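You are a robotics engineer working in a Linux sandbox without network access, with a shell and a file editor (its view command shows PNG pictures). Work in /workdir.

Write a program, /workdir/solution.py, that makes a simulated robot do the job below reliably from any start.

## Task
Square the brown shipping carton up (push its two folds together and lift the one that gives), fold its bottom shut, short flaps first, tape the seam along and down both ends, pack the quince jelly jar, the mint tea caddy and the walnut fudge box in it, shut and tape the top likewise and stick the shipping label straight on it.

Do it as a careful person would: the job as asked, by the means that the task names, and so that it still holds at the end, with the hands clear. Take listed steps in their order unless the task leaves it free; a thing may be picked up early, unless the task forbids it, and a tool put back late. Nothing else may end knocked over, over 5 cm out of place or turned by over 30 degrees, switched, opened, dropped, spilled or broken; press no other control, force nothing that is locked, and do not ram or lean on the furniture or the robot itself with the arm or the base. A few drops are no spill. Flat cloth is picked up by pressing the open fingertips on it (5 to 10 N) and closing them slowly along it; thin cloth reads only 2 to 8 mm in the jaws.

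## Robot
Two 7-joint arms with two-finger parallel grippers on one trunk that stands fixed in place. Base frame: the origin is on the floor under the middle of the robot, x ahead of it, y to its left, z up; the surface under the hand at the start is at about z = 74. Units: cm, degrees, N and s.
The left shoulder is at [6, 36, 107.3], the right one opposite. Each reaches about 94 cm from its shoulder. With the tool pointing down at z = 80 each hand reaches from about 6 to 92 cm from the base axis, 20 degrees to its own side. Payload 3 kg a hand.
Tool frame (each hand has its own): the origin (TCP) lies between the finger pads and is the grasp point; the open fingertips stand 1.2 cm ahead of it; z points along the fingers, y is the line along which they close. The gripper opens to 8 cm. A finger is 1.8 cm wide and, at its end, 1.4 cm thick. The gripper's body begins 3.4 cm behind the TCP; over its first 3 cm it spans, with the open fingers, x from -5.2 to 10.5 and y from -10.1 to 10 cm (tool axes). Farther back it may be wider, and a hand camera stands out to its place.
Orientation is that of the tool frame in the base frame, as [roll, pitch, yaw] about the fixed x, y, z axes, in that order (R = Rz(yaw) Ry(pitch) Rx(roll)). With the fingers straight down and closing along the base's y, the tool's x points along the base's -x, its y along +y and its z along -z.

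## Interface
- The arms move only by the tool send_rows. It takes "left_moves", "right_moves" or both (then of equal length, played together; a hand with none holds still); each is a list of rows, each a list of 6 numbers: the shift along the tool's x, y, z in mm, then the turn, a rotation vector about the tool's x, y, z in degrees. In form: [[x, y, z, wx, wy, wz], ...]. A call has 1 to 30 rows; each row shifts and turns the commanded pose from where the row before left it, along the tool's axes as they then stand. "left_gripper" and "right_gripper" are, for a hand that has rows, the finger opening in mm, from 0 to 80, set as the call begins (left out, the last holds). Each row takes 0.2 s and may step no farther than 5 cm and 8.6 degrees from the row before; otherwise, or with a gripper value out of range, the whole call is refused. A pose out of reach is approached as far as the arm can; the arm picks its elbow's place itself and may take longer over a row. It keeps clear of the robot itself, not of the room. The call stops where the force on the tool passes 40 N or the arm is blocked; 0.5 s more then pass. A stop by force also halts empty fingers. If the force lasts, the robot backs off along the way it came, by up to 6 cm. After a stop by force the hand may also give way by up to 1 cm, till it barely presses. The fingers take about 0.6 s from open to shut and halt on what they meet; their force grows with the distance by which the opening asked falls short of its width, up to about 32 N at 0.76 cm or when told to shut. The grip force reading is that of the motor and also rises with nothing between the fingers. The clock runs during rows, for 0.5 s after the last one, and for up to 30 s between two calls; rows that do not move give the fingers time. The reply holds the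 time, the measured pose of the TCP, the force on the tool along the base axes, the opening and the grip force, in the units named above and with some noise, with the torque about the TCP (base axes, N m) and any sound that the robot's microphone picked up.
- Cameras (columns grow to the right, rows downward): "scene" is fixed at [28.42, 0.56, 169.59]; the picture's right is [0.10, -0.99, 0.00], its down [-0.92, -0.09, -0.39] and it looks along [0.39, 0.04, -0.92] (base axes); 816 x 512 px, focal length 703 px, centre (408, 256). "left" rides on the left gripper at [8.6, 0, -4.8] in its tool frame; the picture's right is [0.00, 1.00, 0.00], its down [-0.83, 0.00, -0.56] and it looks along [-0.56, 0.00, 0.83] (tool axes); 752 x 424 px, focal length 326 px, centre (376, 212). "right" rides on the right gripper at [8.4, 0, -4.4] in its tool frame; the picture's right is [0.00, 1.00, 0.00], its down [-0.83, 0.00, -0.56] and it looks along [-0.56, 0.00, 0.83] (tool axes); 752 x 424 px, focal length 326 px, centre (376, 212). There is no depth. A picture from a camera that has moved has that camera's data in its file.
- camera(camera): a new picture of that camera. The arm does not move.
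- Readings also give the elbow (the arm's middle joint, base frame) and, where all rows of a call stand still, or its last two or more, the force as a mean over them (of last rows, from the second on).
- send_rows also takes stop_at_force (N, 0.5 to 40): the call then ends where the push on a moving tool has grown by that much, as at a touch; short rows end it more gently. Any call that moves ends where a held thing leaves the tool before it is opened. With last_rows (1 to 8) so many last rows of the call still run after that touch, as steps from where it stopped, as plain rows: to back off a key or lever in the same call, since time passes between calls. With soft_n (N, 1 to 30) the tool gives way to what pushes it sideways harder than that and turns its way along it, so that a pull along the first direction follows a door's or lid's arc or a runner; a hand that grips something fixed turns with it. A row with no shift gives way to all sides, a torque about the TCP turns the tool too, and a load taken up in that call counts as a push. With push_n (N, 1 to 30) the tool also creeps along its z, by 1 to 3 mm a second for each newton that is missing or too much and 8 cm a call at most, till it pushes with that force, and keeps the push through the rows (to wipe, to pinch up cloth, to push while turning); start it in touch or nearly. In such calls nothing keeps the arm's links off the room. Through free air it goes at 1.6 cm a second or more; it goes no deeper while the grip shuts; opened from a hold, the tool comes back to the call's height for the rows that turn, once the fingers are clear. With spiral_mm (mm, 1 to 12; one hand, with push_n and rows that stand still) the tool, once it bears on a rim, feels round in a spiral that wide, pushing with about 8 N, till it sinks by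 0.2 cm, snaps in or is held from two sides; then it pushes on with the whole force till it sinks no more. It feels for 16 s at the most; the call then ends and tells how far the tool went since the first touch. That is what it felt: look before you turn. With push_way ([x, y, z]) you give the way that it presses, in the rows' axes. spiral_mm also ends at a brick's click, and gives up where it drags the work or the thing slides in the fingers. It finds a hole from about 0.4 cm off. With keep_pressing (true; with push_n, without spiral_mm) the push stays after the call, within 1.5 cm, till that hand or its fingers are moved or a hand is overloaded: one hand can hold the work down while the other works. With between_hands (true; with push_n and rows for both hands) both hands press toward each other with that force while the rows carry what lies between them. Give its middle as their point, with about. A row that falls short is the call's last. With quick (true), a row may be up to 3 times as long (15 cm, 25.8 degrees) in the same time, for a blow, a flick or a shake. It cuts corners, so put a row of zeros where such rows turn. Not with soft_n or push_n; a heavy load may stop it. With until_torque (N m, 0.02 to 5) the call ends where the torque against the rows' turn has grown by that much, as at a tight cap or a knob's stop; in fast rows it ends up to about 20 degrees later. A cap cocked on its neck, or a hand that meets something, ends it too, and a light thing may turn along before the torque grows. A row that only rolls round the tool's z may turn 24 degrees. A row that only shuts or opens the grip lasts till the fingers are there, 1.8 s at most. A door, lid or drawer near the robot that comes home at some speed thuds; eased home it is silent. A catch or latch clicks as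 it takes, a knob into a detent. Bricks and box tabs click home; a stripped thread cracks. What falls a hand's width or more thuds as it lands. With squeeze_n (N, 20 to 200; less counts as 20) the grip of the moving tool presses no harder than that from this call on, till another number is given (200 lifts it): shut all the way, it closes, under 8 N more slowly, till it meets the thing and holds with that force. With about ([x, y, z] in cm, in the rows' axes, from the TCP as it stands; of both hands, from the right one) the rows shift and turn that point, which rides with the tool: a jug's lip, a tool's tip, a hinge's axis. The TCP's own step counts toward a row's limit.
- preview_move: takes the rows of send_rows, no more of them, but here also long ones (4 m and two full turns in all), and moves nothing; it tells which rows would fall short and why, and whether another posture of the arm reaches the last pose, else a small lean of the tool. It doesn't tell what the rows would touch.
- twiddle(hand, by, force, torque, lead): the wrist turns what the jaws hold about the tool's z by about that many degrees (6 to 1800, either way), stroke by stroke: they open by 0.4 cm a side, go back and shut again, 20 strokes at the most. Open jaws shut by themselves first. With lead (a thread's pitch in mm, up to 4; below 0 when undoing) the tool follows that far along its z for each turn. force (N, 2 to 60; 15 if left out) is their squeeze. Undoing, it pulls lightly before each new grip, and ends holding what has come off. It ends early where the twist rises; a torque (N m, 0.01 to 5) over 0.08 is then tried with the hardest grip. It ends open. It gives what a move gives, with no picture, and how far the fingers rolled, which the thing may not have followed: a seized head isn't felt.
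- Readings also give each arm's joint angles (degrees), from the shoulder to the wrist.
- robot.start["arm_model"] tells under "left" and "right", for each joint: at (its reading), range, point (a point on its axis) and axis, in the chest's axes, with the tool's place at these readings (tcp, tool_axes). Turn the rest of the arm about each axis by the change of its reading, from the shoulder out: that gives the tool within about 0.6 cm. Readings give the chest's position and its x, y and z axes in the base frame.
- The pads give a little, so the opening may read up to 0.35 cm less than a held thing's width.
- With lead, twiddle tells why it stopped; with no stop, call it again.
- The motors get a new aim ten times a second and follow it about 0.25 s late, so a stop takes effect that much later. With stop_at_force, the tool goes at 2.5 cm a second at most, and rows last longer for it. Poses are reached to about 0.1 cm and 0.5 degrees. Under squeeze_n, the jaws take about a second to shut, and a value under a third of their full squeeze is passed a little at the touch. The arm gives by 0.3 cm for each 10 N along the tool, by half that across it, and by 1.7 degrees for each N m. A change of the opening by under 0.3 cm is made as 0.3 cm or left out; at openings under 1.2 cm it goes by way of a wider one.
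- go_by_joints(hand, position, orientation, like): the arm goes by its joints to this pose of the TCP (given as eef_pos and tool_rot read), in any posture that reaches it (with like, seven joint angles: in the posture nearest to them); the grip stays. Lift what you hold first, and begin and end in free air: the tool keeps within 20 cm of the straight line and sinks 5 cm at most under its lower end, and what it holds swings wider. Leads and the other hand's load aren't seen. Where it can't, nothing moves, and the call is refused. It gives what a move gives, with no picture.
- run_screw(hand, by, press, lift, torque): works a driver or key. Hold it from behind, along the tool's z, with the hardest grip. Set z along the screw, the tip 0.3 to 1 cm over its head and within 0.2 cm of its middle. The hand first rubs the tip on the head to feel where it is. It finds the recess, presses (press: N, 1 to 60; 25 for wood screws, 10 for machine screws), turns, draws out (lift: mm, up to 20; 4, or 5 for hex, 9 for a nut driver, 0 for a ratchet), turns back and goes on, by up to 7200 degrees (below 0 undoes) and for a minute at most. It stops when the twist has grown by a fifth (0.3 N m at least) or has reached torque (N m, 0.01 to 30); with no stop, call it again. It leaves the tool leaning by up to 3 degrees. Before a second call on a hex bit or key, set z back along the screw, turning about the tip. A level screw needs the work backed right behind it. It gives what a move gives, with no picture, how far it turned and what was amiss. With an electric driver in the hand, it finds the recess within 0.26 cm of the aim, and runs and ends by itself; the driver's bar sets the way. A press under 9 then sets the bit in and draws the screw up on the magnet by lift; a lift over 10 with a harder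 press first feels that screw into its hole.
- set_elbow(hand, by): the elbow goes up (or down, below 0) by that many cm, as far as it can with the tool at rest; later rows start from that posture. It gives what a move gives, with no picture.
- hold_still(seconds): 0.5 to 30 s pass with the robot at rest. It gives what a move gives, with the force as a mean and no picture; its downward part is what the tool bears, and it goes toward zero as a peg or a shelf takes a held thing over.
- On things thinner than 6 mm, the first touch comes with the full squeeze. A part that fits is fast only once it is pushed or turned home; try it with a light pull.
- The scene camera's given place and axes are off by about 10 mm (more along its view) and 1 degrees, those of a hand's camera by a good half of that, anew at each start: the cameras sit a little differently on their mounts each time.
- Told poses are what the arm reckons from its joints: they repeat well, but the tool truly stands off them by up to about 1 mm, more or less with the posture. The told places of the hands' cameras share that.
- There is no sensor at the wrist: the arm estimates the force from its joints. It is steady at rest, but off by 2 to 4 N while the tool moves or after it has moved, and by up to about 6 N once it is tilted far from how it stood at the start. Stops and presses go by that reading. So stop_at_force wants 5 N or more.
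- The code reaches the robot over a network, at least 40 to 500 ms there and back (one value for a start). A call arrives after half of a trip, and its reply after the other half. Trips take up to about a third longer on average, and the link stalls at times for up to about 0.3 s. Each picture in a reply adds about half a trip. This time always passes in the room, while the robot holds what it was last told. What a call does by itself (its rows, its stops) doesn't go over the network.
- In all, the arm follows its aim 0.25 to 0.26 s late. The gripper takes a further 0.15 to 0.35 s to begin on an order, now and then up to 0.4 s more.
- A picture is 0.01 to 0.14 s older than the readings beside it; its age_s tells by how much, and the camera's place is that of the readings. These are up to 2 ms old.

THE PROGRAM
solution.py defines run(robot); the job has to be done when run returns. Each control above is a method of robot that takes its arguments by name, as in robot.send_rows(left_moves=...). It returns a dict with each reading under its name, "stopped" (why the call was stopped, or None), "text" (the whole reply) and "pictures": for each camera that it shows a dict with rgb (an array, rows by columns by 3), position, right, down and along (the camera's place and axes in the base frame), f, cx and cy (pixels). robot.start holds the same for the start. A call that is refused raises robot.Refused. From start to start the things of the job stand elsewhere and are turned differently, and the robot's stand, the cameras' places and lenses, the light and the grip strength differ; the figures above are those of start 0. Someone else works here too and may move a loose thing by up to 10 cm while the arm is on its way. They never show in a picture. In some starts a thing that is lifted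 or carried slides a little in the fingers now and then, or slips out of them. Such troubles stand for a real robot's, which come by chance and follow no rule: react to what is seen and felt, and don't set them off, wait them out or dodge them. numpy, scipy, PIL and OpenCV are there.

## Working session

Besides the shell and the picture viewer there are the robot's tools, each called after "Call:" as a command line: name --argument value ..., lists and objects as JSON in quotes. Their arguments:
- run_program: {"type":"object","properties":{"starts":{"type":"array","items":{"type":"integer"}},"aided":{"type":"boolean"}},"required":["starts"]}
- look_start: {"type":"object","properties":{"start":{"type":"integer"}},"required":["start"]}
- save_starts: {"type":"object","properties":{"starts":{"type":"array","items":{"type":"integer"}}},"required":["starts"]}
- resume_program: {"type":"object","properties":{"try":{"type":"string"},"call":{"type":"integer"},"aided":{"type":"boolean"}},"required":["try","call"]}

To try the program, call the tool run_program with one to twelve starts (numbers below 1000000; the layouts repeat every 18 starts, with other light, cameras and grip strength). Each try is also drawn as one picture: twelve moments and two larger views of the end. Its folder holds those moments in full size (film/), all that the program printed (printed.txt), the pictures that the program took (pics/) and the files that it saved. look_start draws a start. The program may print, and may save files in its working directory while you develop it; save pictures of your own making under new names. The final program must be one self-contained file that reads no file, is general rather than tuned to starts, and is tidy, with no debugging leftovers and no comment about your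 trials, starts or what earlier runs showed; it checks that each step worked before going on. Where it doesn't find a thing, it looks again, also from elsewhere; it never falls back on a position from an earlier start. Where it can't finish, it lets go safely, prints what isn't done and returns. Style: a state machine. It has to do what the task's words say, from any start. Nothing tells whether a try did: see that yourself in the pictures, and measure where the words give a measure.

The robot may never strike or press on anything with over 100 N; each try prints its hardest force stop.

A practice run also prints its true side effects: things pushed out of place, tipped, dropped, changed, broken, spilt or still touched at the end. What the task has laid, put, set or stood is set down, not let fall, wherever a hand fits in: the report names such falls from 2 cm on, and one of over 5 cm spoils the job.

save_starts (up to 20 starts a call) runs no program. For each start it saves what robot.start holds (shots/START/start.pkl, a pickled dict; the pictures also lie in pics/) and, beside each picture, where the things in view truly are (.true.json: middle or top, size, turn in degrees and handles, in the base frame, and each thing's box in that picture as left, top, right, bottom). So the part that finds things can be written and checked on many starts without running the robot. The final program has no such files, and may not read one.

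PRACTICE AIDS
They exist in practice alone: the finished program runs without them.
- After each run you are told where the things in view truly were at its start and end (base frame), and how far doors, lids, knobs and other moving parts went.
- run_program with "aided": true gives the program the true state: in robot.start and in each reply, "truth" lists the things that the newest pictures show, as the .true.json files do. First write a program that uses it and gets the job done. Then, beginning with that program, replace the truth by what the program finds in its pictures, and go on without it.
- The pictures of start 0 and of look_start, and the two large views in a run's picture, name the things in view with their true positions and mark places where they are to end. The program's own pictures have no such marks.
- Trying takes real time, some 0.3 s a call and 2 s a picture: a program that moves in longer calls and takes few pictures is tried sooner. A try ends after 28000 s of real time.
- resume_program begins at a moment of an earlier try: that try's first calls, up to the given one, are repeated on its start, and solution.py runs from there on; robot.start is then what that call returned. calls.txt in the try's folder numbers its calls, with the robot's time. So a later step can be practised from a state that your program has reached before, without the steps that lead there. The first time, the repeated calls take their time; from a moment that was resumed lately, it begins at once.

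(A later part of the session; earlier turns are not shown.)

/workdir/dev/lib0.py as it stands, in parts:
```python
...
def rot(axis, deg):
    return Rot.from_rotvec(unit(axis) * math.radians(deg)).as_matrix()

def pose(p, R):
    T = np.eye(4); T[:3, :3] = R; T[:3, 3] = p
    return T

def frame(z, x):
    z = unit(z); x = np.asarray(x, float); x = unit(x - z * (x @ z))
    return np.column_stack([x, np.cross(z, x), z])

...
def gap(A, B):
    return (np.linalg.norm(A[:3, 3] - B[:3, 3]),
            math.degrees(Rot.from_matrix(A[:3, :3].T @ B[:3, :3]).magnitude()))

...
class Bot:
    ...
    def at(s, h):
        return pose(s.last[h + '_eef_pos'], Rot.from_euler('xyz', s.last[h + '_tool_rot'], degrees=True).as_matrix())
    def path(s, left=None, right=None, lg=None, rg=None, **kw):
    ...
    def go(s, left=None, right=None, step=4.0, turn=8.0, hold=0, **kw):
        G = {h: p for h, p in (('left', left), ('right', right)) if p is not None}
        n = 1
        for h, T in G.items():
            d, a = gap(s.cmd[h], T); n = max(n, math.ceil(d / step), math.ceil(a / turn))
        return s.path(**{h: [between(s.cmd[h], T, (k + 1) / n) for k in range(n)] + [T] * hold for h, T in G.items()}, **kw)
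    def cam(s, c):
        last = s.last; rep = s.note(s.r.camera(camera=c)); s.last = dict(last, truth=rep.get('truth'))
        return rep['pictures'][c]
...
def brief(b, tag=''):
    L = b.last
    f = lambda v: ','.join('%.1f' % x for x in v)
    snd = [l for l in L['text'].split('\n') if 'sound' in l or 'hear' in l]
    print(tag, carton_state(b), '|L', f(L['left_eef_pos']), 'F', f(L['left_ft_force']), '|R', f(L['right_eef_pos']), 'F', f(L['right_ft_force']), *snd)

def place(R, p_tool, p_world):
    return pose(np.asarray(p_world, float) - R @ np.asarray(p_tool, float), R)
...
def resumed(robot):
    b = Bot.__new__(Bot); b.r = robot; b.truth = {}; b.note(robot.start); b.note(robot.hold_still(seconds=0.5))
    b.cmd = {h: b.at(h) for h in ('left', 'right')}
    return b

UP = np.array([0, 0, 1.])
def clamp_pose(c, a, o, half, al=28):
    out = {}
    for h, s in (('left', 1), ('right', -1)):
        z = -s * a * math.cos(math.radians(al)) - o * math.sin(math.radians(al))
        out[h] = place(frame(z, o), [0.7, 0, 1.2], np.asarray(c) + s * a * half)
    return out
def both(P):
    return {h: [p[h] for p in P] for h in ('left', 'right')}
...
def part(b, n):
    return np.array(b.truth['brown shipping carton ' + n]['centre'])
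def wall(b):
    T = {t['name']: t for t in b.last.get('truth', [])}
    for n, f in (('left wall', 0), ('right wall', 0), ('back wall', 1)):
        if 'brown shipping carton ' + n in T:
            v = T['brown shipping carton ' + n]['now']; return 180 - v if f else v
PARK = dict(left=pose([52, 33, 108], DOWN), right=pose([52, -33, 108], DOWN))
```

Call:
resume_program --try "runs/026_start0" --call 55 --aided true

```text
start 0: the program ran to its end; ended at 129 s after 21 calls; force stops 0; side effects: pc carton is still touched; pc carton back is still touched; picture: runs/028_start0/film.png
truly, at the start (base frame, cm): brown shipping carton middle [64.2, 11.5, 74.2], turned -90.0 degrees; quince jelly jar middle [81.8, 33.3, 78.7], turned 83.0 degrees; brown shipping carton inside top [59.7, 11.5, 81.8], turned -90.0 degrees; mint tea caddy middle [72.4, 34.5, 78.9], turned 83.0 degrees; walnut fudge box middle [62.9, 35.7, 77.2], turned 83.0 degrees; shipping label middle [70.7, -21.8, 82.7], turned -86.0 degrees; label feeder middle [73.3, -21.6, 78.9], turned -86.0 degrees; brown shipping carton back wall middle [64.2, -3.5, 75.1], turned to 178.0 degrees (shut 90.0, open 0.0); brown shipping carton back top flap middle [73.1, -3.5, 75.1], turned to 0.0 degrees (shut 90.0, open 0.0); red tape gun middle [63.2, -34.8, 78.1], turned 4.0 degrees; brown shipping carton back bottom flap middle [55.3, -3.5, 75.1], turned to 0.0 degrees (shut 90.0, open 0.0); mailing board middle [64.3, -29.5, 74.6], turned -86.0 degrees; brown shipping carton left bottom flap middle [55.7, 15.0, 74.8], turned to 0.0 degrees (shut 90.0, open 0.0); gift board middle [72.4, 34.5, 74.6], turned 83.0 degrees; brown shipping carton left wall middle [64.2, 15.0, 74.8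], turned to 2.0 degrees (shut 90.0, open 0.0); brown shipping carton front bottom flap middle [55.3, 11.5, 74.2], turned to 0.0 degrees (shut 90.0, open 0.0)
truly, at the end (base frame, cm): brown shipping carton middle [62.8, 19.1, 87.2], turned -108.0 degrees; quince jelly jar middle [81.8, 33.3, 78.7], turned 83.0 degrees; brown shipping carton inside top [58.4, 11.4, 87.2], turned -108.0 degrees; mint tea caddy middle [72.4, 34.5, 78.9], turned 83.0 degrees; walnut fudge box middle [62.9, 35.7, 77.2], turned 83.0 degrees; brown shipping carton back wall middle [62.8, 3.8, 87.1], turned to 90.4 degrees (shut 90.0, open 0.0); brown shipping carton back top flap middle [71.7, 3.8, 87.1], turned to -0.0 degrees (shut 90.0, open 0.0); brown shipping carton front bottom flap middle [54.0, 19.1, 87.2], turned to 0.0 degrees (shut 90.0, open 0.0); brown shipping carton front top flap middle [71.7, 19.1, 87.2], turned to 0.1 degrees (shut 90.0, open 0.0); brown shipping carton back bottom flap middle [54.0, 3.8, 87.1], turned to 0.0 degrees (shut 90.0, open 0.0); brown shipping carton left wall middle [62.9, 11.5, 98.3], turned to 89.6 degrees (shut 90.0, open 0.0); brown shipping carton left bottom flap middle [54.4, 11.5, 98.4], turned to 0.0 degrees (shut 90.0, open 0.0); brown shipping carton left top flap middle [71.3, 11.5, 98.3], turned to 0.0 degrees (shut 90.0, open 0.0); brown shipping carton right wall middle [62.8, 11.4, 76.0], turned to 89.6 degrees (shut 90.0, open 0.0); brown shipping carton right bottom flap middle [54.3, 11.4, 76.0], turned to 0.2 degrees (shut 90.0, open 0.0); gift board middle [72.4, 34.5, 74.6], turned 83.0 degrees
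truly, parts that move: brown shipping carton back wall turns from 90 (shut) to 0 (open) degrees: 178 at the start, 88.4 to 178 on the way, 90.4 at the end; brown shipping carton back top flap turns from 90 (shut) to 0 (open) degrees: 0 at the start, 0 to 0 on the way, -0 at the end; brown shipping carton back bottom flap turns from 90 (shut) to 0 (open) degrees: 0 at the start, 0 to 0 on the way, 0 at the end; brown shipping carton left bottom flap turns from 90 (shut) to 0 (open) degrees: 0 at the start, 0 to 0 on the way, 0 at the end; brown shipping carton left wall turns from 90 (shut) to 0 (open) degrees: 2 at the start, 2 to 91.6 on the way, 89.6 at the end; brown shipping carton front bottom flap turns from 90 (shut) to 0 (open) degrees: 0 at the start, 0 to 0 on the way, 0 at the end; brown shipping carton left top flap turns from 90 (shut) to 0 (open) degrees: 0 at the start, 0 to 0 on the way, 0 at the end; brown shipping carton front top flap turns from 90 (shut) to 0 (open) degrees: 0.1 at the start, 0.1 to 0.1 on the way, 0.1 at the end
press C[62.8,19.1,85.4] y89 t91 W 91,88,91 B 0,0,0,0 T 0,-,0,0 |L 49.9,42.0,108.1 F -1.9,0.8,0.2 |R 62.6,11.4,97.9 F -1.4,2.3,8.8
drag C[63.8,19.2,85.7] y167 t91 W 91,89,91 B 0,0,0,0 T 0,-,0,0 |L 49.9,42.0,108.1 F -2.0,0.7,0.2 |R 64.4,11.5,98.3 F -4.1,1.9,14.0
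back C[62.8,19.1,85.4] y89 t91 W 91,88,91 B 0,0,0,0 T 0,-,0,0 |L 49.9,42.0,108.1 F -2.0,0.9,0.2 |R 62.6,11.3,98.0 F 1.7,-0.9,8.3
squeeze C[62.9,19.2,85.4] y90 t91 W 90,89,90 B 0,0,0,0 T 0,-,0,0 |L 62.9,20.7,87.5 F -2.9,16.9,-2.9 |R 63.0,2.3,87.5 F -0.2,-15.8,4.7
x C[64.9,19.2,85.4] y90 t91 W 90,89,90 B 0,0,0,0 T 0,-,0,0 |L 64.8,20.7,87.5 F -3.4,16.7,-3.9 |R 65.0,2.3,87.6 F 0.8,-14.9,3.9
lift C[64.9,19.2,87.2] y92 t91 W 90,89,90 B 0,0,0,0 T 0,-,0,0 |L 64.9,20.6,89.4 F -2.8,17.1,-4.5 |R 65.0,2.2,89.3 F 1.2,-13.1,-0.3
down C[63.0,19.2,85.4] y85 t91 W 91,89,91 B 0,0,0,0 T 0,-,0,0 |L 63.0,20.6,87.5 F -1.4,17.3,-2.0 |R 63.1,2.2,87.5 F 4.3,-14.6,7.2
level C[62.9,19.2,85.4] y90 t91 W 90,89,90 B 0,0,0,0 T 0,-,0,0 |L 62.9,20.6,87.3 F -1.6,17.2,0.7 |R 63.0,2.4,87.3 F 1.6,-12.9,3.7
lift C[62.9,19.1,87.2] y-108 t90 W 89,90,89 B 0,0,0,0 T 0,-,0,0 |L 62.8,20.5,89.1 F -3.2,17.9,-4.4 |R 63.0,2.3,89.1 F 2.4,-14.3,-1.2
between C[62.8,19.1,87.2] y-107 t90 W 89,90,89 B 0,0,0,0 T 0,-,0,0 |L 62.8,20.6,89.1 F -3.1,13.6,-5.1 |R 62.9,2.3,89.1 F 3.1,-10.0,-0.7
t: 128.8
left_eef_pos: [62.83, 20.56, 89.09]
left_tool_rot: [162.6, -89.6, -72.3]
left_ft_force: [-3.1, 13.6, -5.1]
left_mean force: [-3.19, 13.78, -5.22]
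left_wrist_torque: [-0.22, 0.34, -0.3]
left_grip_width: 5.02
left_gripper_force: 0.4
left_joint angles: [8.4, 41.1, -15.7, 110.6, 91.9, 100.2, 29.4]
left_elbow: [32.81, 34.32, 125.9]
right_eef_pos: [62.89, 2.33, 89.09]
right_tool_rot: [-171.6, -
```

```bash
cd /workdir; cat > dev/f5.py <<'EOF'
def run(robot):
    b = resumed(robot); b.cam('scene')
    a = np.array([0.015, 1, 0]); c = np.array([63.7, 11.4, 88.5])
    o = rot(a, -45) @ UP; half = 7.85 - .85; best = 10
    b.go(**clamp_pose(c + [0, 0, 14], a, o, 15, 10), lg=45, rg=45)
    for al in (14, 17, 20, 23, 26):
        b.go(**clamp_pose(c, a, o, 9, al), step=2)
        b.go(**clamp_pose(c, a, o, half, al), step=.4, hold=1)
        b.go(**clamp_pose(c + [0, 0, 1.2], a, o, half, al), step=.4); z = part(b, 'left wall')[2]; print(al, z, b.last['left_ft_force'], b.last['right_ft_force'])
        b.go(**clamp_pose(c, a, o, half, al), step=.4)
        b.go(**clamp_pose(c, a, o, 9, al), step=.5)
        if z < 97.2: break
        best = al
    al = min(18, best - 2)
    b.go(**clamp_pose(c, a, o, 9, al), step=2)
    b.go(**clamp_pose(c, a, o, half, al), step=.4, hold=1)
    b.go(**clamp_pose(c + [0, 0, 6], a, o, half, al), step=.7, hold=2); brief(b, 'lift')
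    c2 = np.array([68, 2, 94.5])
    b.go(**clamp_pose(c2, a, o, half, al), step=1.5); brief(b, 'carry')
    for t in (0, 45):
        P = [clamp_pose(c2, a, rot(a, t - 45 + 5 * (k + 1)) @ UP, half, al) for k in range(9)]
        b.path(**both(P)); b.cam('scene'); brief(b, 'roll')
    o = rot(a, 45) @ UP
    c2[2] = 86.6 - 1
    b.go(**clamp_pose(c2 + [0, 0, 2], a, o, half, al), step=1); brief(b, 'down')
    b.go(**clamp_pose(c2, a, o, half, al), step=.5, hold=3, stop_at_force=8); brief(b, 'down')
    b.go(**clamp_pose(c2, a, o, 10, al), step=.5); brief(b, 'free')
    b.go(**clamp_pose(c2 + [0, 0, 14], a, o, 16, al), step=3)
    b.go(**PARK); b.cam('scene'); brief(b, 'end')
EOF
cat dev/lib0.py dev/f5.py > solution.py
```

```text
(no output)
```

Call:
resume_program --try "runs/026_start0" --call 55 --aided true

```text
start 0: the program ran to its end; ended at 158 s after 42 calls; force stops 2, the hardest at 46 N; side effects: none; picture: runs/029_start0/film.png
truly, at the start (base frame, cm): brown shipping carton middle [64.2, 11.5, 74.2], turned -90.0 degrees; quince jelly jar middle [81.8, 33.3, 78.7], turned 83.0 degrees; brown shipping carton inside top [59.7, 11.5, 81.8], turned -90.0 degrees; mint tea caddy middle [72.4, 34.5, 78.9], turned 83.0 degrees; walnut fudge box middle [62.9, 35.7, 77.2], turned 83.0 degrees; shipping label middle [70.7, -21.8, 82.7], turned -86.0 degrees; label feeder middle [73.3, -21.6, 78.9], turned -86.0 degrees; brown shipping carton back wall middle [64.2, -3.5, 75.1], turned to 178.0 degrees (shut 90.0, open 0.0); brown shipping carton back top flap middle [73.1, -3.5, 75.1], turned to 0.0 degrees (shut 90.0, open 0.0); red tape gun middle [63.2, -34.8, 78.1], turned 4.0 degrees; brown shipping carton back bottom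 flap middle [55.3, -3.5, 75.1], turned to 0.0 degrees (shut 90.0, open 0.0); mailing board middle [64.3, -29.5, 74.6], turned -86.0 degrees; brown shipping carton left bottom flap middle [55.7, 15.0, 74.8], turned to 0.0 degrees (shut 90.0, open 0.0); gift board middle [72.4, 34.5, 74.6], turned 83.0 degrees; brown shipping carton left wall middle [64.2, 15.0, 74.8], turned to 2.0 degrees (shut 90.0, open 0.0); brown shipping carton front bottom flap middle [55.3, 11.5, 74.2], turned to 0.0 degrees (shut 90.0, open 0.0)
truly, at the end (base frame, cm): brown shipping carton middle [64.2, 8.7, 85.0], turned -87.0 degrees; quince jelly jar middle [81.8, 33.3, 78.7], turned 83.0 degrees; mint tea caddy middle [72.4, 34.5, 78.9], turned 83.0 degrees; walnut fudge box middle [62.9, 35.7, 77.2], turned 83.0 degrees; shipping label middle [70.7, -21.8, 82.7], turned -86.0 degrees; brown shipping carton left bottom flap middle [56.0, 3.3, 95.9], turned to 0.0 degrees (shut 90.0, open 0.0); red tape gun middle [63.2, -34.8, 78.1], turned 4.0 degrees; brown shipping carton front bottom flap middle [55.4, 8.2, 85.0], turned to 0.0 degrees (shut 90.0, open 0.0); brown shipping carton left wall middle [64.5, 3.7, 95.9], turned to 75.6 degrees (shut 90.0, open 0.0); brown shipping carton back bottom flap middle [56.2, -7.1, 85.1], turned to 0.0 degrees (shut 90.0, open 0.0); mailing board middle [64.3, -29.5, 74.6], turned -86.0 degrees; brown shipping carton back wall middle [65.1, -6.7, 85.1], turned to 104.4 degrees (shut 90.0, open 0.0); label feeder middle [73.3, -21.6, 78.9], turned -86.0 degrees; brown shipping carton left top flap middle [73.0, 4.2, 95.8], turned to 0.1 degrees (shut 90.0, open 0.0); gift board middle [72.4, 34.5, 74.6], turned 83.0 degrees; brown shipping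 carton front top flap middle [73.1, 9.1, 85.0], turned to 0.2 degrees (shut 90.0, open 0.0)
truly, parts that move: brown shipping carton back wall turns from 90 (shut) to 0 (open) degrees: 178 at the start, 88.4 to 178 on the way, 104.4 at the end; brown shipping carton back top flap turns from 90 (shut) to 0 (open) degrees: 0 at the start, 0 to 1.6 on the way, 1.5 at the end; brown shipping carton back bottom flap turns from 90 (shut) to 0 (open) degrees: 0 at the start, 0 to 0 on the way, 0 at the end; brown shipping carton left bottom flap turns from 90 (shut) to 0 (open) degrees: 0 at the start, 0 to 0 on the way, 0 at the end; brown shipping carton left wall turns from 90 (shut) to 0 (open) degrees: 2 at the start, 2 to 91.6 on the way, 75.6 at the end; brown shipping carton front bottom flap turns from 90 (shut) to 0 (open) degrees: 0 at the start, 0 to 0 on the way, 0 at the end; brown shipping carton left top flap turns from 90 (shut) to 0 (open) degrees: 0 at the start, 0 to 0.1 on the way, 0.1 at the end; brown shipping carton front top flap turns from 90 (shut) to 0 (open) degrees: 0.1 at the start, 0.1 to 0.2 on the way, 0.2 at the end
14 97.6 [-1.3, 16.5, -3.8] [2.0, -12.4, 0.3]
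17 97.6 [-1.6, 17.4, -5.3] [1.1, -13.5, -3.1]
20 97.6 [-1.6, 16.4, -3.9] [0.9, -13.8, 0.8]
23 97.6 [-2.6, 15.9, -4.0] [-0.3, -12.0, -2.1]
26 96.5 [-1.8, 17.3, -2.1] [1.2, -13.3, 1.7]
lift C[62.9,19.1,91.4] y91 t91 W 89,90,89 B 0,0,0,0 T 0,-,0,0 |L 64.2,20.7,94.2 F -1.3,16.1,-3.8 |R 64.0,2.1,94.0 F 2.1,-10.3,0.5
carry C[67.3,9.7,91.4] y81 t90 W 90,90,90 B 0,0,0,0 T 0,-,0,0 |L 68.6,11.3,94.2 F -1.0,15.1,-4.3 |R 68.2,-7.3,94.1 F 2.6,-11.7,1.0
roll C[65.2,7.3,89.1] y-91 t75 W 58,121,58 B 0,0,0,0 T 0,-,0,0 |L 68.2,10.5,94.1 F -1.1,4.2,-2.8 |R 67.9,-6.5,94.1 F 2.2,-1.1,1.5
roll C[64.7,7.0,90.4] y-90 t73 W 51,128,51 B 0,0,0,0 T 0,-,0,1 |L 67.9,10.6,94.2 F -3.1,3.8,-2.6 |R 67.6,-6.6,94.3 F 4.6,-1.8,3.5
STOP stopped in row 7 (right hand): the force on the tool passed its limit at 46
down C[64.6,8.3,85.0] y-88 t75 W 75,104,75 B 0,-,0,0 T 0,-,0,1 |L 68.1,11.7,88.8 F -2.2,6.7,-0.2 |R 68.5,-7.5,89.8 F 3.1,-2.9,7.5
down C[64.3,8.5,85.0] y-87 t76 W 76,103,76 B 0,-,0,0 T 0,-,0,1 |L 68.0,11.7,88.5 F -2.3,2.6,-3.4 |R 68.5,-7.5,89.5 F 4.0,0.4,0.5
STOP stopped in row 10 (right hand): the force on the tool passed its limit at 4
free C[64.3,8.6,85.0] y-87 t76 W 75,104,75 B 0,-,0,0 T 0,-,0,1 |L 68.0,12.8,86.1 F -1.9,0.0,-4.0 |R 67.8,-7.9,88.0 F 2.5,0.2,1.6
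end C[64.2,8.7,85.0] y-87 t76 W -,104,75 B 0,-,0,0 T 0,-,-,- |L 52.0,33.2,108.0 F -0.3,1.3,0.2 |R 52.5,-33.3,107.8 F -0.4,1.9,1.3
```

```bash
cd /workdir; tail -16 runs/029_start0/calls.txt | tr '\n' ';'; cat > dev/f7.py <<'EOF'
def run(robot):
    b = resumed(robot); b.cam('scene')
    a = np.array([0.015, 1, 0]); half = 7; al = 18
    c2 = np.array([68, 2, 94.5])
    b.cmd = clamp_pose(c2, a, rot(a, -45) @ UP, half, al)
    for t in range(-40, 46, 10):
        b.go(**clamp_pose(c2, a, rot(a, t) @ UP, half, al), turn=5)
        print(t, wall(b), part(b, 'left wall'), [np.round(gap(b.cmd[h], b.at(h)), 1).tolist() + b.last[h + '_ft_force'] + b.last[h + '_wrist_torque'] for h in ('left', 'right')])
        if abs(wall(b) - 90) > 15: break
    b.cam('scene')
EOF
cat dev/lib0.py dev/f7.py > solution.py
```

```text
82 131.4 s send_rows;83 132.9 s send_rows;84 133.9 s send_rows;85 135.8 s send_rows;86 138.6 s send_rows;87 140.5 s send_rows;88 142.9 s send_rows;89 142.9 s camera;90 145.4 s send_rows;91 145.5 s camera;92 147.5 s send_rows;93 148.6 s send_rows;94 151.0 s send_rows;95 152.5 s send_rows;96 157.4 s send_rows;97 157.5 s camera;
```

Call:
resume_program --try "runs/029_start0" --call 87 --aided true

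```text
start 0: the program ran to its end; ended at 146 s after 7 calls; force stops 0; side effects: pc carton is still touched; pc carton back is still touched; pc carton front top is still touched; picture: runs/030_start0/film.png
truly, at the start (base frame, cm): brown shipping carton middle [64.2, 11.5, 74.2], turned -90.0 degrees; quince jelly jar middle [81.8, 33.3, 78.7], turned 83.0 degrees; brown shipping carton inside top [59.7, 11.5, 81.8], turned -90.0 degrees; mint tea caddy middle [72.4, 34.5, 78.9], turned 83.0 degrees; walnut fudge box middle [62.9, 35.7, 77.2], turned 83.0 degrees; shipping label middle [70.7, -21.8, 82.7], turned -86.0 degrees; label feeder middle [73.3, -21.6, 78.9], turned -86.0 degrees; brown shipping carton back wall middle [64.2, -3.5, 75.1], turned to 178.0 degrees (shut 90.0, open 0.0); brown shipping carton back top flap middle [73.1, -3.5, 75.1], turned to 0.0 degrees (shut 90.0, open 0.0); red tape gun middle [63.2, -34.8, 78.1], turned 4.0 degrees; brown shipping carton back bottom flap middle [55.3, -3.5, 75.1], turned to 0.0 degrees (shut 90.0, open 0.0); mailing board middle [64.3, -29.5, 74.6], turned -86.0 degrees; brown shipping carton left bottom flap middle [55.7, 15.0, 74.8], turned to 0.0 degrees (shut 90.0, open 0.0); gift board middle [72.4, 34.5, 74.6], turned 83.0 degrees; brown shipping carton left wall middle [64.2, 15.0, 74.8], turned to 2.0 degrees (shut 90.0, open 0.0); brown shipping carton front bottom flap middle [55.3, 11.5, 74.2], turned to 0.0 degrees (shut 90.0, open 0.0)
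truly, at the end (base frame, cm): brown shipping carton middle [63.6, 7.5, 88.9], turned -94.0 degrees; quince jelly jar middle [81.8, 33.3, 78.7], turned 83.0 degrees; mint tea caddy middle [72.4, 34.5, 78.9], turned 83.0 degrees; walnut fudge box middle [62.9, 35.7, 77.2], turned 83.0 degrees; shipping label middle [70.7, -21.8, 82.7], turned -86.0 degrees; brown shipping carton front top flap middle [72.4, 6.8, 88.9], turned to 0.6 degrees (shut 90.0, open 0.0); brown shipping carton left top flap middle [71.7, 2.5, 97.7], turned to 0.1 degrees (shut 90.0, open 0.0); brown shipping carton left wall middle [63.3, 3.1, 97.7], turned to 58.4 degrees (shut 90.0, open 0.0); brown shipping carton back top flap middle [71.4, -7.8, 85.0], turned to 0.8 degrees (shut 90.0, open 0.0); brown shipping carton back wall middle [62.6, -7.3, 85.0], turned to 121.6 degrees (shut 90.0, open 0.0); brown shipping carton front bottom flap middle [54.7, 8.1, 88.9], turned to 0.0 degrees (shut 90.0, open 0.0); brown shipping carton left bottom flap middle [54.8, 3.7, 97.7], turned to 0.1 degrees (shut 90.0, open 0.0); brown shipping carton back bottom flap middle [53.7, -6.7, 85.0], turned to 0.0 degrees (shut 90.0, open 0.0); brown shipping carton right wall middle [62.9, -2.9, 76.2], turned to 58.4 degrees (shut 90.0, open 0.0); label feeder middle [73.3, -21.6, 78.9], turned -86.0 degrees; brown shipping carton right bottom flap middle [54.4, -2.3, 76.3], turned to 1.3 degrees (shut 90.0, open 0.0)
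truly, parts that move: brown shipping carton back wall turns from 90 (shut) to 0 (open) degrees: 178 at the start, 88.4 to 178 on the way, 121.6 at the end; brown shipping carton back top flap turns from 90 (shut) to 0 (open) degrees: 0 at the start, 0 to 0.8 on the way, 0.8 at the end; brown shipping carton back bottom flap turns from 90 (shut) to 0 (open) degrees: 0 at the start, 0 to 0 on the way, 0 at the end; brown shipping carton left bottom flap turns from 90 (shut) to 0 (open) degrees: 0 at the start, 0 to 0.1 on the way, 0.1 at the end; brown shipping carton left wall turns from 90 (shut) to 0 (open) degrees: 2 at the start, 2 to 91.6 on the way, 58.4 at the end; brown shipping carton front bottom flap turns from 90 (shut) to 0 (open) degrees: 0 at the start, 0 to 0 on the way, 0 at the end; brown shipping carton left top flap turns from 90 (shut) to 0 (open) degrees: 0 at the start, 0 to 0.1 on the way, 0.1 at the end; brown shipping carton front top flap turns from 90 (shut) to 0 (open) degrees: 0.1 at the start, 0.1 to 0.6 on the way, 0.6 at the end
-40 90.4 [ 67.9   1.9 102.6] [[0.9, 0.5, -1.2, 15.9, -3.1, -0.06, 0.26, 0.03], [1.0, 0.4, 0.6, -9.5, -2.1, -0.11, 0.02, -0.13]]
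-30 90.5 [ 69.4   1.8 102.5] [[1.0, 0.6, -1.3, 16.5, -3.8, -0.11, 0.14, -0.02], [1.0, 0.6, 0.7, -10.7, -1.2, -0.25, 0.14, 0.01]]
-20 90.8 [ 70.7   1.9 102.2] [[1.0, 0.5, -3.3, 15.7, -2.7, -0.1, 0.24, 0.14], [1.0, 0.6, 0.4, -11.6, 1.5, -0.48, 0.14, -0.23]]
-10 58.5 [63.3  3.1 97.7] [[0.2, 0.2, -2.2, 3.7, -4.5, -0.04, 0.28, 0.1], [0.2, 0.4, 1.3, -1.3, 0.4, -0.17, 0.22, 0.1]]
```

```bash
cd /workdir; cat > dev/f7.py <<'EOF'
def run(robot):
    b = resumed(robot); b.cam('scene')
    a = np.array([0.015, 1, 0]); half = 7; al = 18
    c2 = np.array([68, 2, 94.5])
    b.cmd = clamp_pose(c2, a, rot(a, -45) @ UP, half, al)
    for t, al in ((-25, 18), (-45, 18), (-25, 18), (-45, 18), (-25, 18), (-25, 8), (-15, 8), (-5, 8), (10, 8), (25, 8), (45, 8)):
        b.go(**clamp_pose(c2, a, rot(a, t) @ UP, half, al), turn=5)
        print(t, al, wall(b), part(b, 'left wall'), [b.last[h + '_ft_force'] for h in ('left', 'right')])
        if abs(wall(b) - 90) > 15: break
    b.cam('scene')
EOF
cat dev/lib0.py dev/f7.py > solution.py
```

```text
(no output)
```

Call:
resume_program --try "runs/029_start0" --call 87 --aided true

```text
start 0: the program ran to its end; ended at 156 s after 14 calls; force stops 0; side effects: pc carton is still touched; pc carton back is still touched; picture: runs/031_start0/film.png
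truly, at the start (base frame, cm): brown shipping carton middle [64.2, 11.5, 74.2], turned -90.0 degrees; quince jelly jar middle [81.8, 33.3, 78.7], turned 83.0 degrees; brown shipping carton inside top [59.7, 11.5, 81.8], turned -90.0 degrees; mint tea caddy middle [72.4, 34.5, 78.9], turned 83.0 degrees; walnut fudge box middle [62.9, 35.7, 77.2], turned 83.0 degrees; shipping label middle [70.7, -21.8, 82.7], turned -86.0 degrees; label feeder middle [73.3, -21.6, 78.9], turned -86.0 degrees; brown shipping carton back wall middle [64.2, -3.5, 75.1], turned to 178.0 degrees (shut 90.0, open 0.0); brown shipping carton back top flap middle [73.1, -3.5, 75.1], turned to 0.0 degrees (shut 90.0, open 0.0); red tape gun middle [63.2, -34.8, 78.1], turned 4.0 degrees; brown shipping carton back bottom flap middle [55.3, -3.5, 75.1], turned to 0.0 degrees (shut 90.0, open 0.0); mailing board middle [64.3, -29.5, 74.6], turned -86.0 degrees; brown shipping carton left bottom flap middle [55.7, 15.0, 74.8], turned to 0.0 degrees (shut 90.0, open 0.0); gift board middle [72.4, 34.5, 74.6], turned 83.0 degrees; brown shipping carton left wall middle [64.2, 15.0, 74.8], turned to 2.0 degrees (shut 90.0, open 0.0); brown shipping carton front bottom flap middle [55.3, 11.5, 74.2], turned to 0.0 degrees (shut 90.0, open 0.0)
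truly, at the end (base frame, cm): brown shipping carton middle [65.2, 9.7, 95.5], turned 178.0 degrees; quince jelly jar middle [81.8, 33.3, 78.7], turned 83.0 degrees; brown shipping carton inside top [64.9, 2.0, 99.8], turned 178.0 degrees; mint tea caddy middle [72.4, 34.5, 78.9], turned 83.0 degrees; walnut fudge box middle [62.9, 35.7, 77.2], turned 83.0 degrees; shipping label middle [70.7, -21.8, 82.7], turned -86.0 degrees; brown shipping carton back wall middle [65.2, -5.6, 95.2], turned to 88.3 degrees (shut 90.0, open 0.0); brown shipping carton front top flap middle [65.4, 9.9, 86.7], turned to 0.1 degrees (shut 90.0, open 0.0); brown shipping carton back top flap middle [65.3, -5.4, 86.3], turned to -0.0 degrees (shut 90.0, open 0.0); brown shipping carton back bottom flap middle [65.1, -5.8, 104.1], turned to 0.0 degrees (shut 90.0, open 0.0); brown shipping carton front bottom flap middle [65.1, 9.6, 104.4], turned to 0.0 degrees (shut 90.0, open 0.0); brown shipping carton left wall middle [76.4, 1.7, 95.5], turned to 91.7 degrees (shut 90.0, open 0.0); brown shipping carton left top flap middle [76.5, 1.9, 87.0], turned to 0.0 degrees (shut 90.0, open 0.0); brown shipping carton left bottom flap middle [76.3, 1.5, 104.0], turned to 0.0 degrees (shut 90.0, open 0.0); brown shipping carton right wall middle [54.0, 2.4, 95.2], turned to 91.7 degrees (shut 90.0, open 0.0); brown shipping carton right top flap middle [54.2, 2.6, 86.7], turned to 0.2 degrees (shut 90.0, open 0.0)
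truly, parts that move: brown shipping carton back wall turns from 90 (shut) to 0 (open) degrees: 178 at the start, 88.3 to 178 on the way, 88.3 at the end; brown shipping carton back top flap turns from 90 (shut) to 0 (open) degrees: 0 at the start, 0 to 0 on the way, -0 at the end; brown shipping carton back bottom flap turns from 90 (shut) to 0 (open) degrees: 0 at the start, 0 to 0 on the way, 0 at the end; brown shipping carton left bottom flap turns from 90 (shut) to 0 (open) degrees: 0 at the start, 0 to 0 on the way, 0 at the end; brown shipping carton left wall turns from 90 (shut) to 0 (open) degrees: 2 at the start, 2 to 91.7 on the way, 91.7 at the end; brown shipping carton front bottom flap turns from 90 (shut) to 0 (open) degrees: 0 at the start, 0 to 0 on the way, 0 at the end; brown shipping carton front top flap turns from 90 (shut) to 0 (open) degrees: 0.1 at the start, 0.1 to 0.1 on the way, 0.1 at the end; brown shipping carton left top flap turns from 90 (shut) to 0 (open) degrees: 0 at the start, 0 to 0 on the way, 0 at the end
-25 18 91.0 [ 70.    1.7 102.4] [[-2.0, 16.5, -4.2], [1.3, -12.4, 1.2]]
-45 18 90.2 [ 67.2   1.9 102.5] [[-3.0, 14.9, -2.8], [1.3, -11.1, 1.2]]
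-25 18 90.7 [ 70.    1.8 102.4] [[-1.5, 16.0, -3.4], [0.8, -12.0, 0.3]]
-45 18 90.3 [ 67.2   2.  102.5] [[-1.6, 16.2, -3.7], [1.7, -11.8, -0.2]]
-25 18 90.5 [ 70.    1.9 102.4] [[-2.1, 15.8, -3.3], [0.5, -10.9, 0.8]]
-25 8 90.6 [ 69.9   1.9 102.4] [[-1.5, 13.7, -3.0], [2.6, -13.0, 1.9]]
-15 8 90.6 [ 71.4   1.9 101.9] [[-1.9, 15.7, -4.2], [2.6, -13.8, 1.5]]
-5 8 91.4 [ 72.6   1.8 101.3] [[-2.3, 16.1, -4.2], [1.4, -12.6, 2.4]]
10 8 91.1 [ 74.2   1.7 100. ] [[-1.6, 14.3, -5.0], [1.7, -11.9, 1.3]]
25 8 91.5 [75.5  1.7 98.3] [[-1.2, 16.1, -3.7], [1.5, -13.0, 1.0]]
45 8 91.7 [76.4  1.7 95.5] [[-1.4, 15.3, -4.0], [3.5, -13.9, 0.7]]
```

```bash
cd /workdir; cat > dev/f8.py <<'EOF'
def run(robot):
    b = resumed(robot); b.cam('scene')
    a = np.array([0.015, 1, 0]); c = np.array([62.7, 11.4, 89.5])
    half = 7.85 - .6
    b.go(**clamp_pose(c + [0, 0, 14], a, UP, 15, 10), lg=45, rg=45)
    for t, al in ((0, 10), (0, 13), (0, 15), (0, 17), (0, 19), (0, 22), (-90, 20), (-90, 27), (-60, 27), (-30, 18), (-30, 22), (40, 18), (40, 24)):
        o = rot(a, t) @ UP
        b.go(**clamp_pose(c, a, o, 9, al), step=2)
        b.go(**clamp_pose(c, a, o, half, al), step=.4, hold=1)
        b.go(**clamp_pose(c + [0, 0, 1.2], a, o, half, al), step=.4); z = part(b, 'left wall')[2]
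        print(t, al, 'el %.1f' % math.degrees(math.asin(-b.at('left')[2, 2])), z, wall(b), b.last['left_ft_force'][1])
        b.go(**clamp_pose(c, a, o, half, al), step=.4)
        b.go(**clamp_pose(c, a, o, 9, al), step=.5)
EOF
cat dev/lib0.py dev/f8.py > solution.py
```

```text
(no output)
```

Call:
resume_program --try "runs/026_start0" --call 55 --aided true

```text
start 0: the program ran to its end; ended at 191 s after 68 calls; force stops 0; side effects: none; picture: runs/032_start0/film.png
truly, at the start (base frame, cm): brown shipping carton middle [64.2, 11.5, 74.2], turned -90.0 degrees; quince jelly jar middle [81.8, 33.3, 78.7], turned 83.0 degrees; brown shipping carton inside top [59.7, 11.5, 81.8], turned -90.0 degrees; mint tea caddy middle [72.4, 34.5, 78.9], turned 83.0 degrees; walnut fudge box middle [62.9, 35.7, 77.2], turned 83.0 degrees; shipping label middle [70.7, -21.8, 82.7], turned -86.0 degrees; label feeder middle [73.3, -21.6, 78.9], turned -86.0 degrees; brown shipping carton back wall middle [64.2, -3.5, 75.1], turned to 178.0 degrees (shut 90.0, open 0.0); brown shipping carton back top flap middle [73.1, -3.5, 75.1], turned to 0.0 degrees (shut 90.0, open 0.0); red tape gun middle [63.2, -34.8, 78.1], turned 4.0 degrees; brown shipping carton back bottom flap middle [55.3, -3.5, 75.1], turned to 0.0 degrees (shut 90.0, open 0.0); mailing board middle [64.3, -29.5, 74.6], turned -86.0 degrees; brown shipping carton left bottom flap middle [55.7, 15.0, 74.8], turned to 0.0 degrees (shut 90.0, open 0.0); gift board middle [72.4, 34.5, 74.6], turned 83.0 degrees; brown shipping carton left wall middle [64.2, 15.0, 74.8], turned to 2.0 degrees (shut 90.0, open 0.0); brown shipping carton front bottom flap middle [55.3, 11.5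, 74.2], turned to 0.0 degrees (shut 90.0, open 0.0)
truly, at the end (base frame, cm): brown shipping carton middle [62.9, 19.0, 85.3], turned -90.0 degrees; quince jelly jar middle [81.8, 33.3, 78.7], turned 83.0 degrees; mint tea caddy middle [72.4, 34.5, 78.9], turned 83.0 degrees; walnut fudge box middle [62.9, 35.7, 77.2], turned 83.0 degrees; brown shipping carton back wall middle [62.8, 3.7, 85.4], turned to 90.7 degrees (shut 90.0, open 0.0); brown shipping carton back bottom flap middle [53.9, 3.8, 85.4], turned to 0.0 degrees (shut 90.0, open 0.0); brown shipping carton front bottom flap middle [54.1, 19.1, 85.3], turned to 0.0 degrees (shut 90.0, open 0.0); brown shipping carton front top flap middle [71.8, 19.0, 85.3], turned to 0.1 degrees (shut 90.0, open 0.0); brown shipping carton back top flap middle [71.7, 3.6, 85.4], turned to -0.0 degrees (shut 90.0, open 0.0); brown shipping carton left wall middle [62.9, 11.5, 96.5], turned to 89.3 degrees (shut 90.0, open 0.0); brown shipping carton left bottom flap middle [54.4, 11.5, 96.5], turned to 0.0 degrees (shut 90.0, open 0.0); brown shipping carton left top flap middle [71.4, 11.4, 96.5], turned to 0.0 degrees (shut 90.0, open 0.0); brown shipping carton right wall middle [62.9, 11.2, 74.2], turned to 89.3 degrees (shut 90.0, open 0.0); brown shipping carton right bottom flap middle [54.4, 11.3, 74.2], turned to 0.2 degrees (shut 90.0, open 0.0); gift board middle [72.4, 34.5, 74.6], turned 83.0 degrees; label feeder middle [73.3, -21.6, 78.9], turned -86.0 degrees
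truly, parts that move: brown shipping carton back wall turns from 90 (shut) to 0 (open) degrees: 178 at the start, 88.4 to 178 on the way, 90.7 at the end; brown shipping carton back top flap turns from 90 (shut) to 0 (open) degrees: 0 at the start, 0 to 0 on the way, -0 at the end; brown shipping carton back bottom flap turns from 90 (shut) to 0 (open) degrees: 0 at the start, 0 to 0 on the way, 0 at the end; brown shipping carton left bottom flap turns from 90 (shut) to 0 (open) degrees: 0 at the start, 0 to 0 on the way, 0 at the end; brown shipping carton left wall turns from 90 (shut) to 0 (open) degrees: 2 at the start, 2 to 91.6 on the way, 89.3 at the end; brown shipping carton front bottom flap turns from 90 (shut) to 0 (open) degrees: 0 at the start, 0 to 0 on the way, 0 at the end; brown shipping carton left top flap turns from 90 (shut) to 0 (open) degrees: 0 at the start, 0 to 0 on the way, 0 at the end; brown shipping carton front top flap turns from 90 (shut) to 0 (open) degrees: 0.1 at the start, 0.1 to 0.1 on the way, 0.1 at the end
0 10 el 10.1 97.6 91.2 12.6
0 13 el 13.2 97.6 91.1 12.1
0 15 el 15.1 97.7 90.9 12.6
0 17 el 17.1 97.7 91.1 12.2
0 19 el 18.9 96.5 91.3 13.2
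0 22 el 22.1 96.5 91.5 13.0
-90 20 el -0.0 97.6 89.6 13.6
-90 27 el 0.1 97.6 89.5 14.8
-60 27 el 13.3 97.6 88.9 14.4
-30 18 el 15.5 97.7 89.6 12.8
-30 22 el 18.9 96.5 89.4 12.2
40 18 el 13.5 97.6 89.3 9.4
40 24 el 17.9 96.5 89.4 11.3
```

```bash
cd /workdir; cat > dev/s4.py <<'EOF'
def run(robot):
    b = resumed(robot); b.cam('scene')
    RL = frame([0, 0, -1], [0, -1, 0]); RR = RL
    pl = b.at('left')[:3, 3] + [0, -.2, 0]; pr = (b.at('right') @ [-.9, 0, 1.2, 1])[:3] + [0, .2, 0]
    d = np.array([5, 11.5, 0])
    for s in (.5, .75, .85, .92, 1, 1.1):
        b.go(left=pose(pl + d * s, RL), right=place(RR, [-.9, 0, 1.2], pr + d * s), step=.8); brief(b, 'shift'); print(b.last['right_wrist_torque'], b.last['right_joint angles'], b.last['right_elbow'], b.last['stopped'])
    b.cam('scene')
EOF
cat dev/lib0.py dev/s4.py > solution.py
```

```text
(no output)
```

Call:
resume_program --try "runs/024_start0" --call 24 --aided true

```text
start 0: the program ran to its end; ended at 48 s after 9 calls; force stops 1, the hardest at 40 N; side effects: pc carton is still touched; pc carton back is still touched; pc carton left is still touched; picture: runs/033_start0/film.png
truly, at the start (base frame, cm): brown shipping carton middle [64.2, 11.5, 74.2], turned -90.0 degrees; quince jelly jar middle [81.8, 33.3, 78.7], turned 83.0 degrees; brown shipping carton inside top [59.7, 11.5, 81.8], turned -90.0 degrees; mint tea caddy middle [72.4, 34.5, 78.9], turned 83.0 degrees; walnut fudge box middle [62.9, 35.7, 77.2], turned 83.0 degrees; shipping label middle [70.7, -21.8, 82.7], turned -86.0 degrees; label feeder middle [73.3, -21.6, 78.9], turned -86.0 degrees; brown shipping carton back wall middle [64.2, -3.5, 75.1], turned to 178.0 degrees (shut 90.0, open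 0.0); brown shipping carton back top flap middle [73.1, -3.5, 75.1], turned to 0.0 degrees (shut 90.0, open 0.0); red tape gun middle [63.2, -34.8, 78.1], turned 4.0 degrees; brown shipping carton back bottom flap middle [55.3, -3.5, 75.1], turned to 0.0 degrees (shut 90.0, open 0.0); mailing board middle [64.3, -29.5, 74.6], turned -86.0 degrees; brown shipping carton left bottom flap middle [55.7, 15.0, 74.8], turned to 0.0 degrees (shut 90.0, open 0.0); gift board middle [72.4, 34.5, 74.6], turned 83.0 degrees; brown shipping carton left wall middle [64.2, 15.0, 74.8], turned to 2.0 degrees (shut 90.0, open 0.0); brown shipping carton front bottom flap middle [55.3, 11.5, 74.2], turned to 0.0 degrees (shut 90.0, open 0.0)
truly, at the end (base frame, cm): brown shipping carton middle [63.0, 22.9, 82.5], turned -90.0 degrees; quince jelly jar middle [81.8, 33.3, 78.7], turned 83.0 degrees; brown shipping carton inside top [58.5, 17.1, 87.6], turned -90.0 degrees; mint tea caddy middle [72.4, 34.5, 78.9], turned 83.0 degrees; walnut fudge box middle [62.9, 35.7, 77.2], turned 83.0 degrees; shipping label middle [70.7, -21.8, 82.7], turned -86.0 degrees; brown shipping carton left wall middle [63.0, 22.4, 91.2], turned to 49.0 degrees (shut 90.0, open 0.0); brown shipping carton right wall middle [63.0, 8.0, 74.2], turned to 49.0 degrees (shut 90.0, open 0.0); brown shipping carton back wall middle [63.0, 7.6, 82.8], turned to 131.0 degrees (shut 90.0, open 0.0); brown shipping carton right bottom flap middle [54.5, 8.0, 74.2], turned to 0.0 degrees (shut 90.0, open 0.0); brown shipping carton left top flap middle [71.5, 22.4, 91.2], turned to 0.0 degrees (shut 90.0, open 0.0); brown shipping carton left bottom flap middle [54.5, 22.5, 91.2], turned to 0.0 degrees (shut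 90.0, open 0.0); brown shipping carton right top flap middle [71.5, 8.0, 74.2], turned to 0.1 degrees (shut 90.0, open 0.0); brown shipping carton back bottom flap middle [54.1, 7.6, 82.8], turned to 0.0 degrees (shut 90.0, open 0.0); brown shipping carton back top flap middle [71.8, 7.6, 82.8], turned to 0.0 degrees (shut 90.0, open 0.0); brown shipping carton front bottom flap middle [54.1, 22.9, 82.5], turned to 0.0 degrees (shut 90.0, open 0.0)
truly, parts that move: brown shipping carton back wall turns from 90 (shut) to 0 (open) degrees: 178 at the start, 129.7 to 178 on the way, 131 at the end; brown shipping carton back top flap turns from 90 (shut) to 0 (open) degrees: 0 at the start, 0 to 0 on the way, 0 at the end; brown shipping carton back bottom flap turns from 90 (shut) to 0 (open) degrees: 0 at the start, 0 to 0 on the way, 0 at the end; brown shipping carton left bottom flap turns from 90 (shut) to 0 (open) degrees: 0 at the start, 0 to 0 on the way, 0 at the end; brown shipping carton left wall turns from 90 (shut) to 0 (open) degrees: 2 at the start, 2 to 50.3 on the way, 49 at the end; brown shipping carton front bottom flap turns from 90 (shut) to 0 (open) degrees: 0 at the start, 0 to 0 on the way, 0 at the end; brown shipping carton right wall turns from 90 (shut) to 0 (open) degrees: 50.3 at the start, 47.9 to 50.3 on the way, 49 at the end; brown shipping carton right bottom flap turns from 90 (shut) to 0 (open) degrees: 0 at the start, 0 to 0 on the way, 0 at the end
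shift C[60.1,15.9,82.5] y-90 t49 W 49,130,49 B 0,0,-,0 T 0,0,0,0 |L 60.1,23.9,91.9 F -0.2,14.7,11.6 |R 59.0,-7.6,75.3 F -1.0,-20.3,3.8
[0.35, 0.0, -0.17] [23.8, 39.8, 4.0, 113.1, -5.6, 27.4, -57.6] [29.99, -24.69, 126.31] None
STOP stopped in row 4 (right hand): the force on the tool passed its limit at 40
shift C[60.9,17.6,82.6] y-90 t48 W 47,132,47 B 0,0,-,0 T 0,0,0,0 |L 60.9,25.7,92.0 F -0.1,2.6,0.1 |R 59.9,-6.0,75.2 F 1.1,-1.9,-1.6
[-0.21, 0.11, 0.09] [24.7, 41.4, 4.2, 109.7, -5.7, 29.0, -56.6] [30.28, -24.11, 125.48] stopped in row 4 (right hand): the force on the tool passed its limit at 40 N (the readings are from after the stop); the commanded pose is now the measured one
shift C[61.8,20.0,82.5] y-90 t49 W 48,131,49 B 0,0,-,0 T 0,0,0,0 |L 61.8,27.9,92.1 F -1.8,5.1,4.8 |R 60.8,-3.5,75.3 F -1.3,-4.8,2.1
[-0.49, 0.0, -0.16] [26.3, 44.0, 4.4, 104.5, -6.0, 31.9, -55.3] [30.69, -23.08, 124.3] None
shift C[62.1,20.8,82.5] y-90 t49 W 48,131,48 B 0,0,-,0 T 0,0,0,0 |L 62.2,28.8,92.0 F -2.0,5.4,4.4 |R 61.1,-2.7,75.2 F -1.2,-6.4,2.0
[-0.24, 0.0, 0.0] [26.8, 44.9, 4.4, 102.7, -6.0, 32.8, -54.8] [30.79, -22.71, 123.89] None
shift C[62.5,21.7,82.5] y-90 t49 W 49,131,49 B 0,0,-,0 T 0,0,0,0 |L 62.5,29.6,92.1 F -1.4,4.9,4.4 |R 61.5,-1.8,75.3 F 0.6,-7.3,-0.1
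[-0.08, 0.06, -0.04] [27.3, 45.9, 4.5, 100.6, -6.0, 33.9, -54.4] [31.0, -22.39, 123.41] None
shift C[63.0,22.8,82.5] y-90 t49 W 49,131,49 B 0,0,-,0 T 0,0,0,0 |L 63.1,30.8,92.1 F -1.6,5.0,3.0 |R 62.0,-0.7,75.2 F 1.3,-2.5,1.4
[-0.47, 0.28, 0.05] [28.0, 47.2, 4.6, 98.0, -6.0, 35.2, -53.8] [31.1, -21.89, 122.71] None
```

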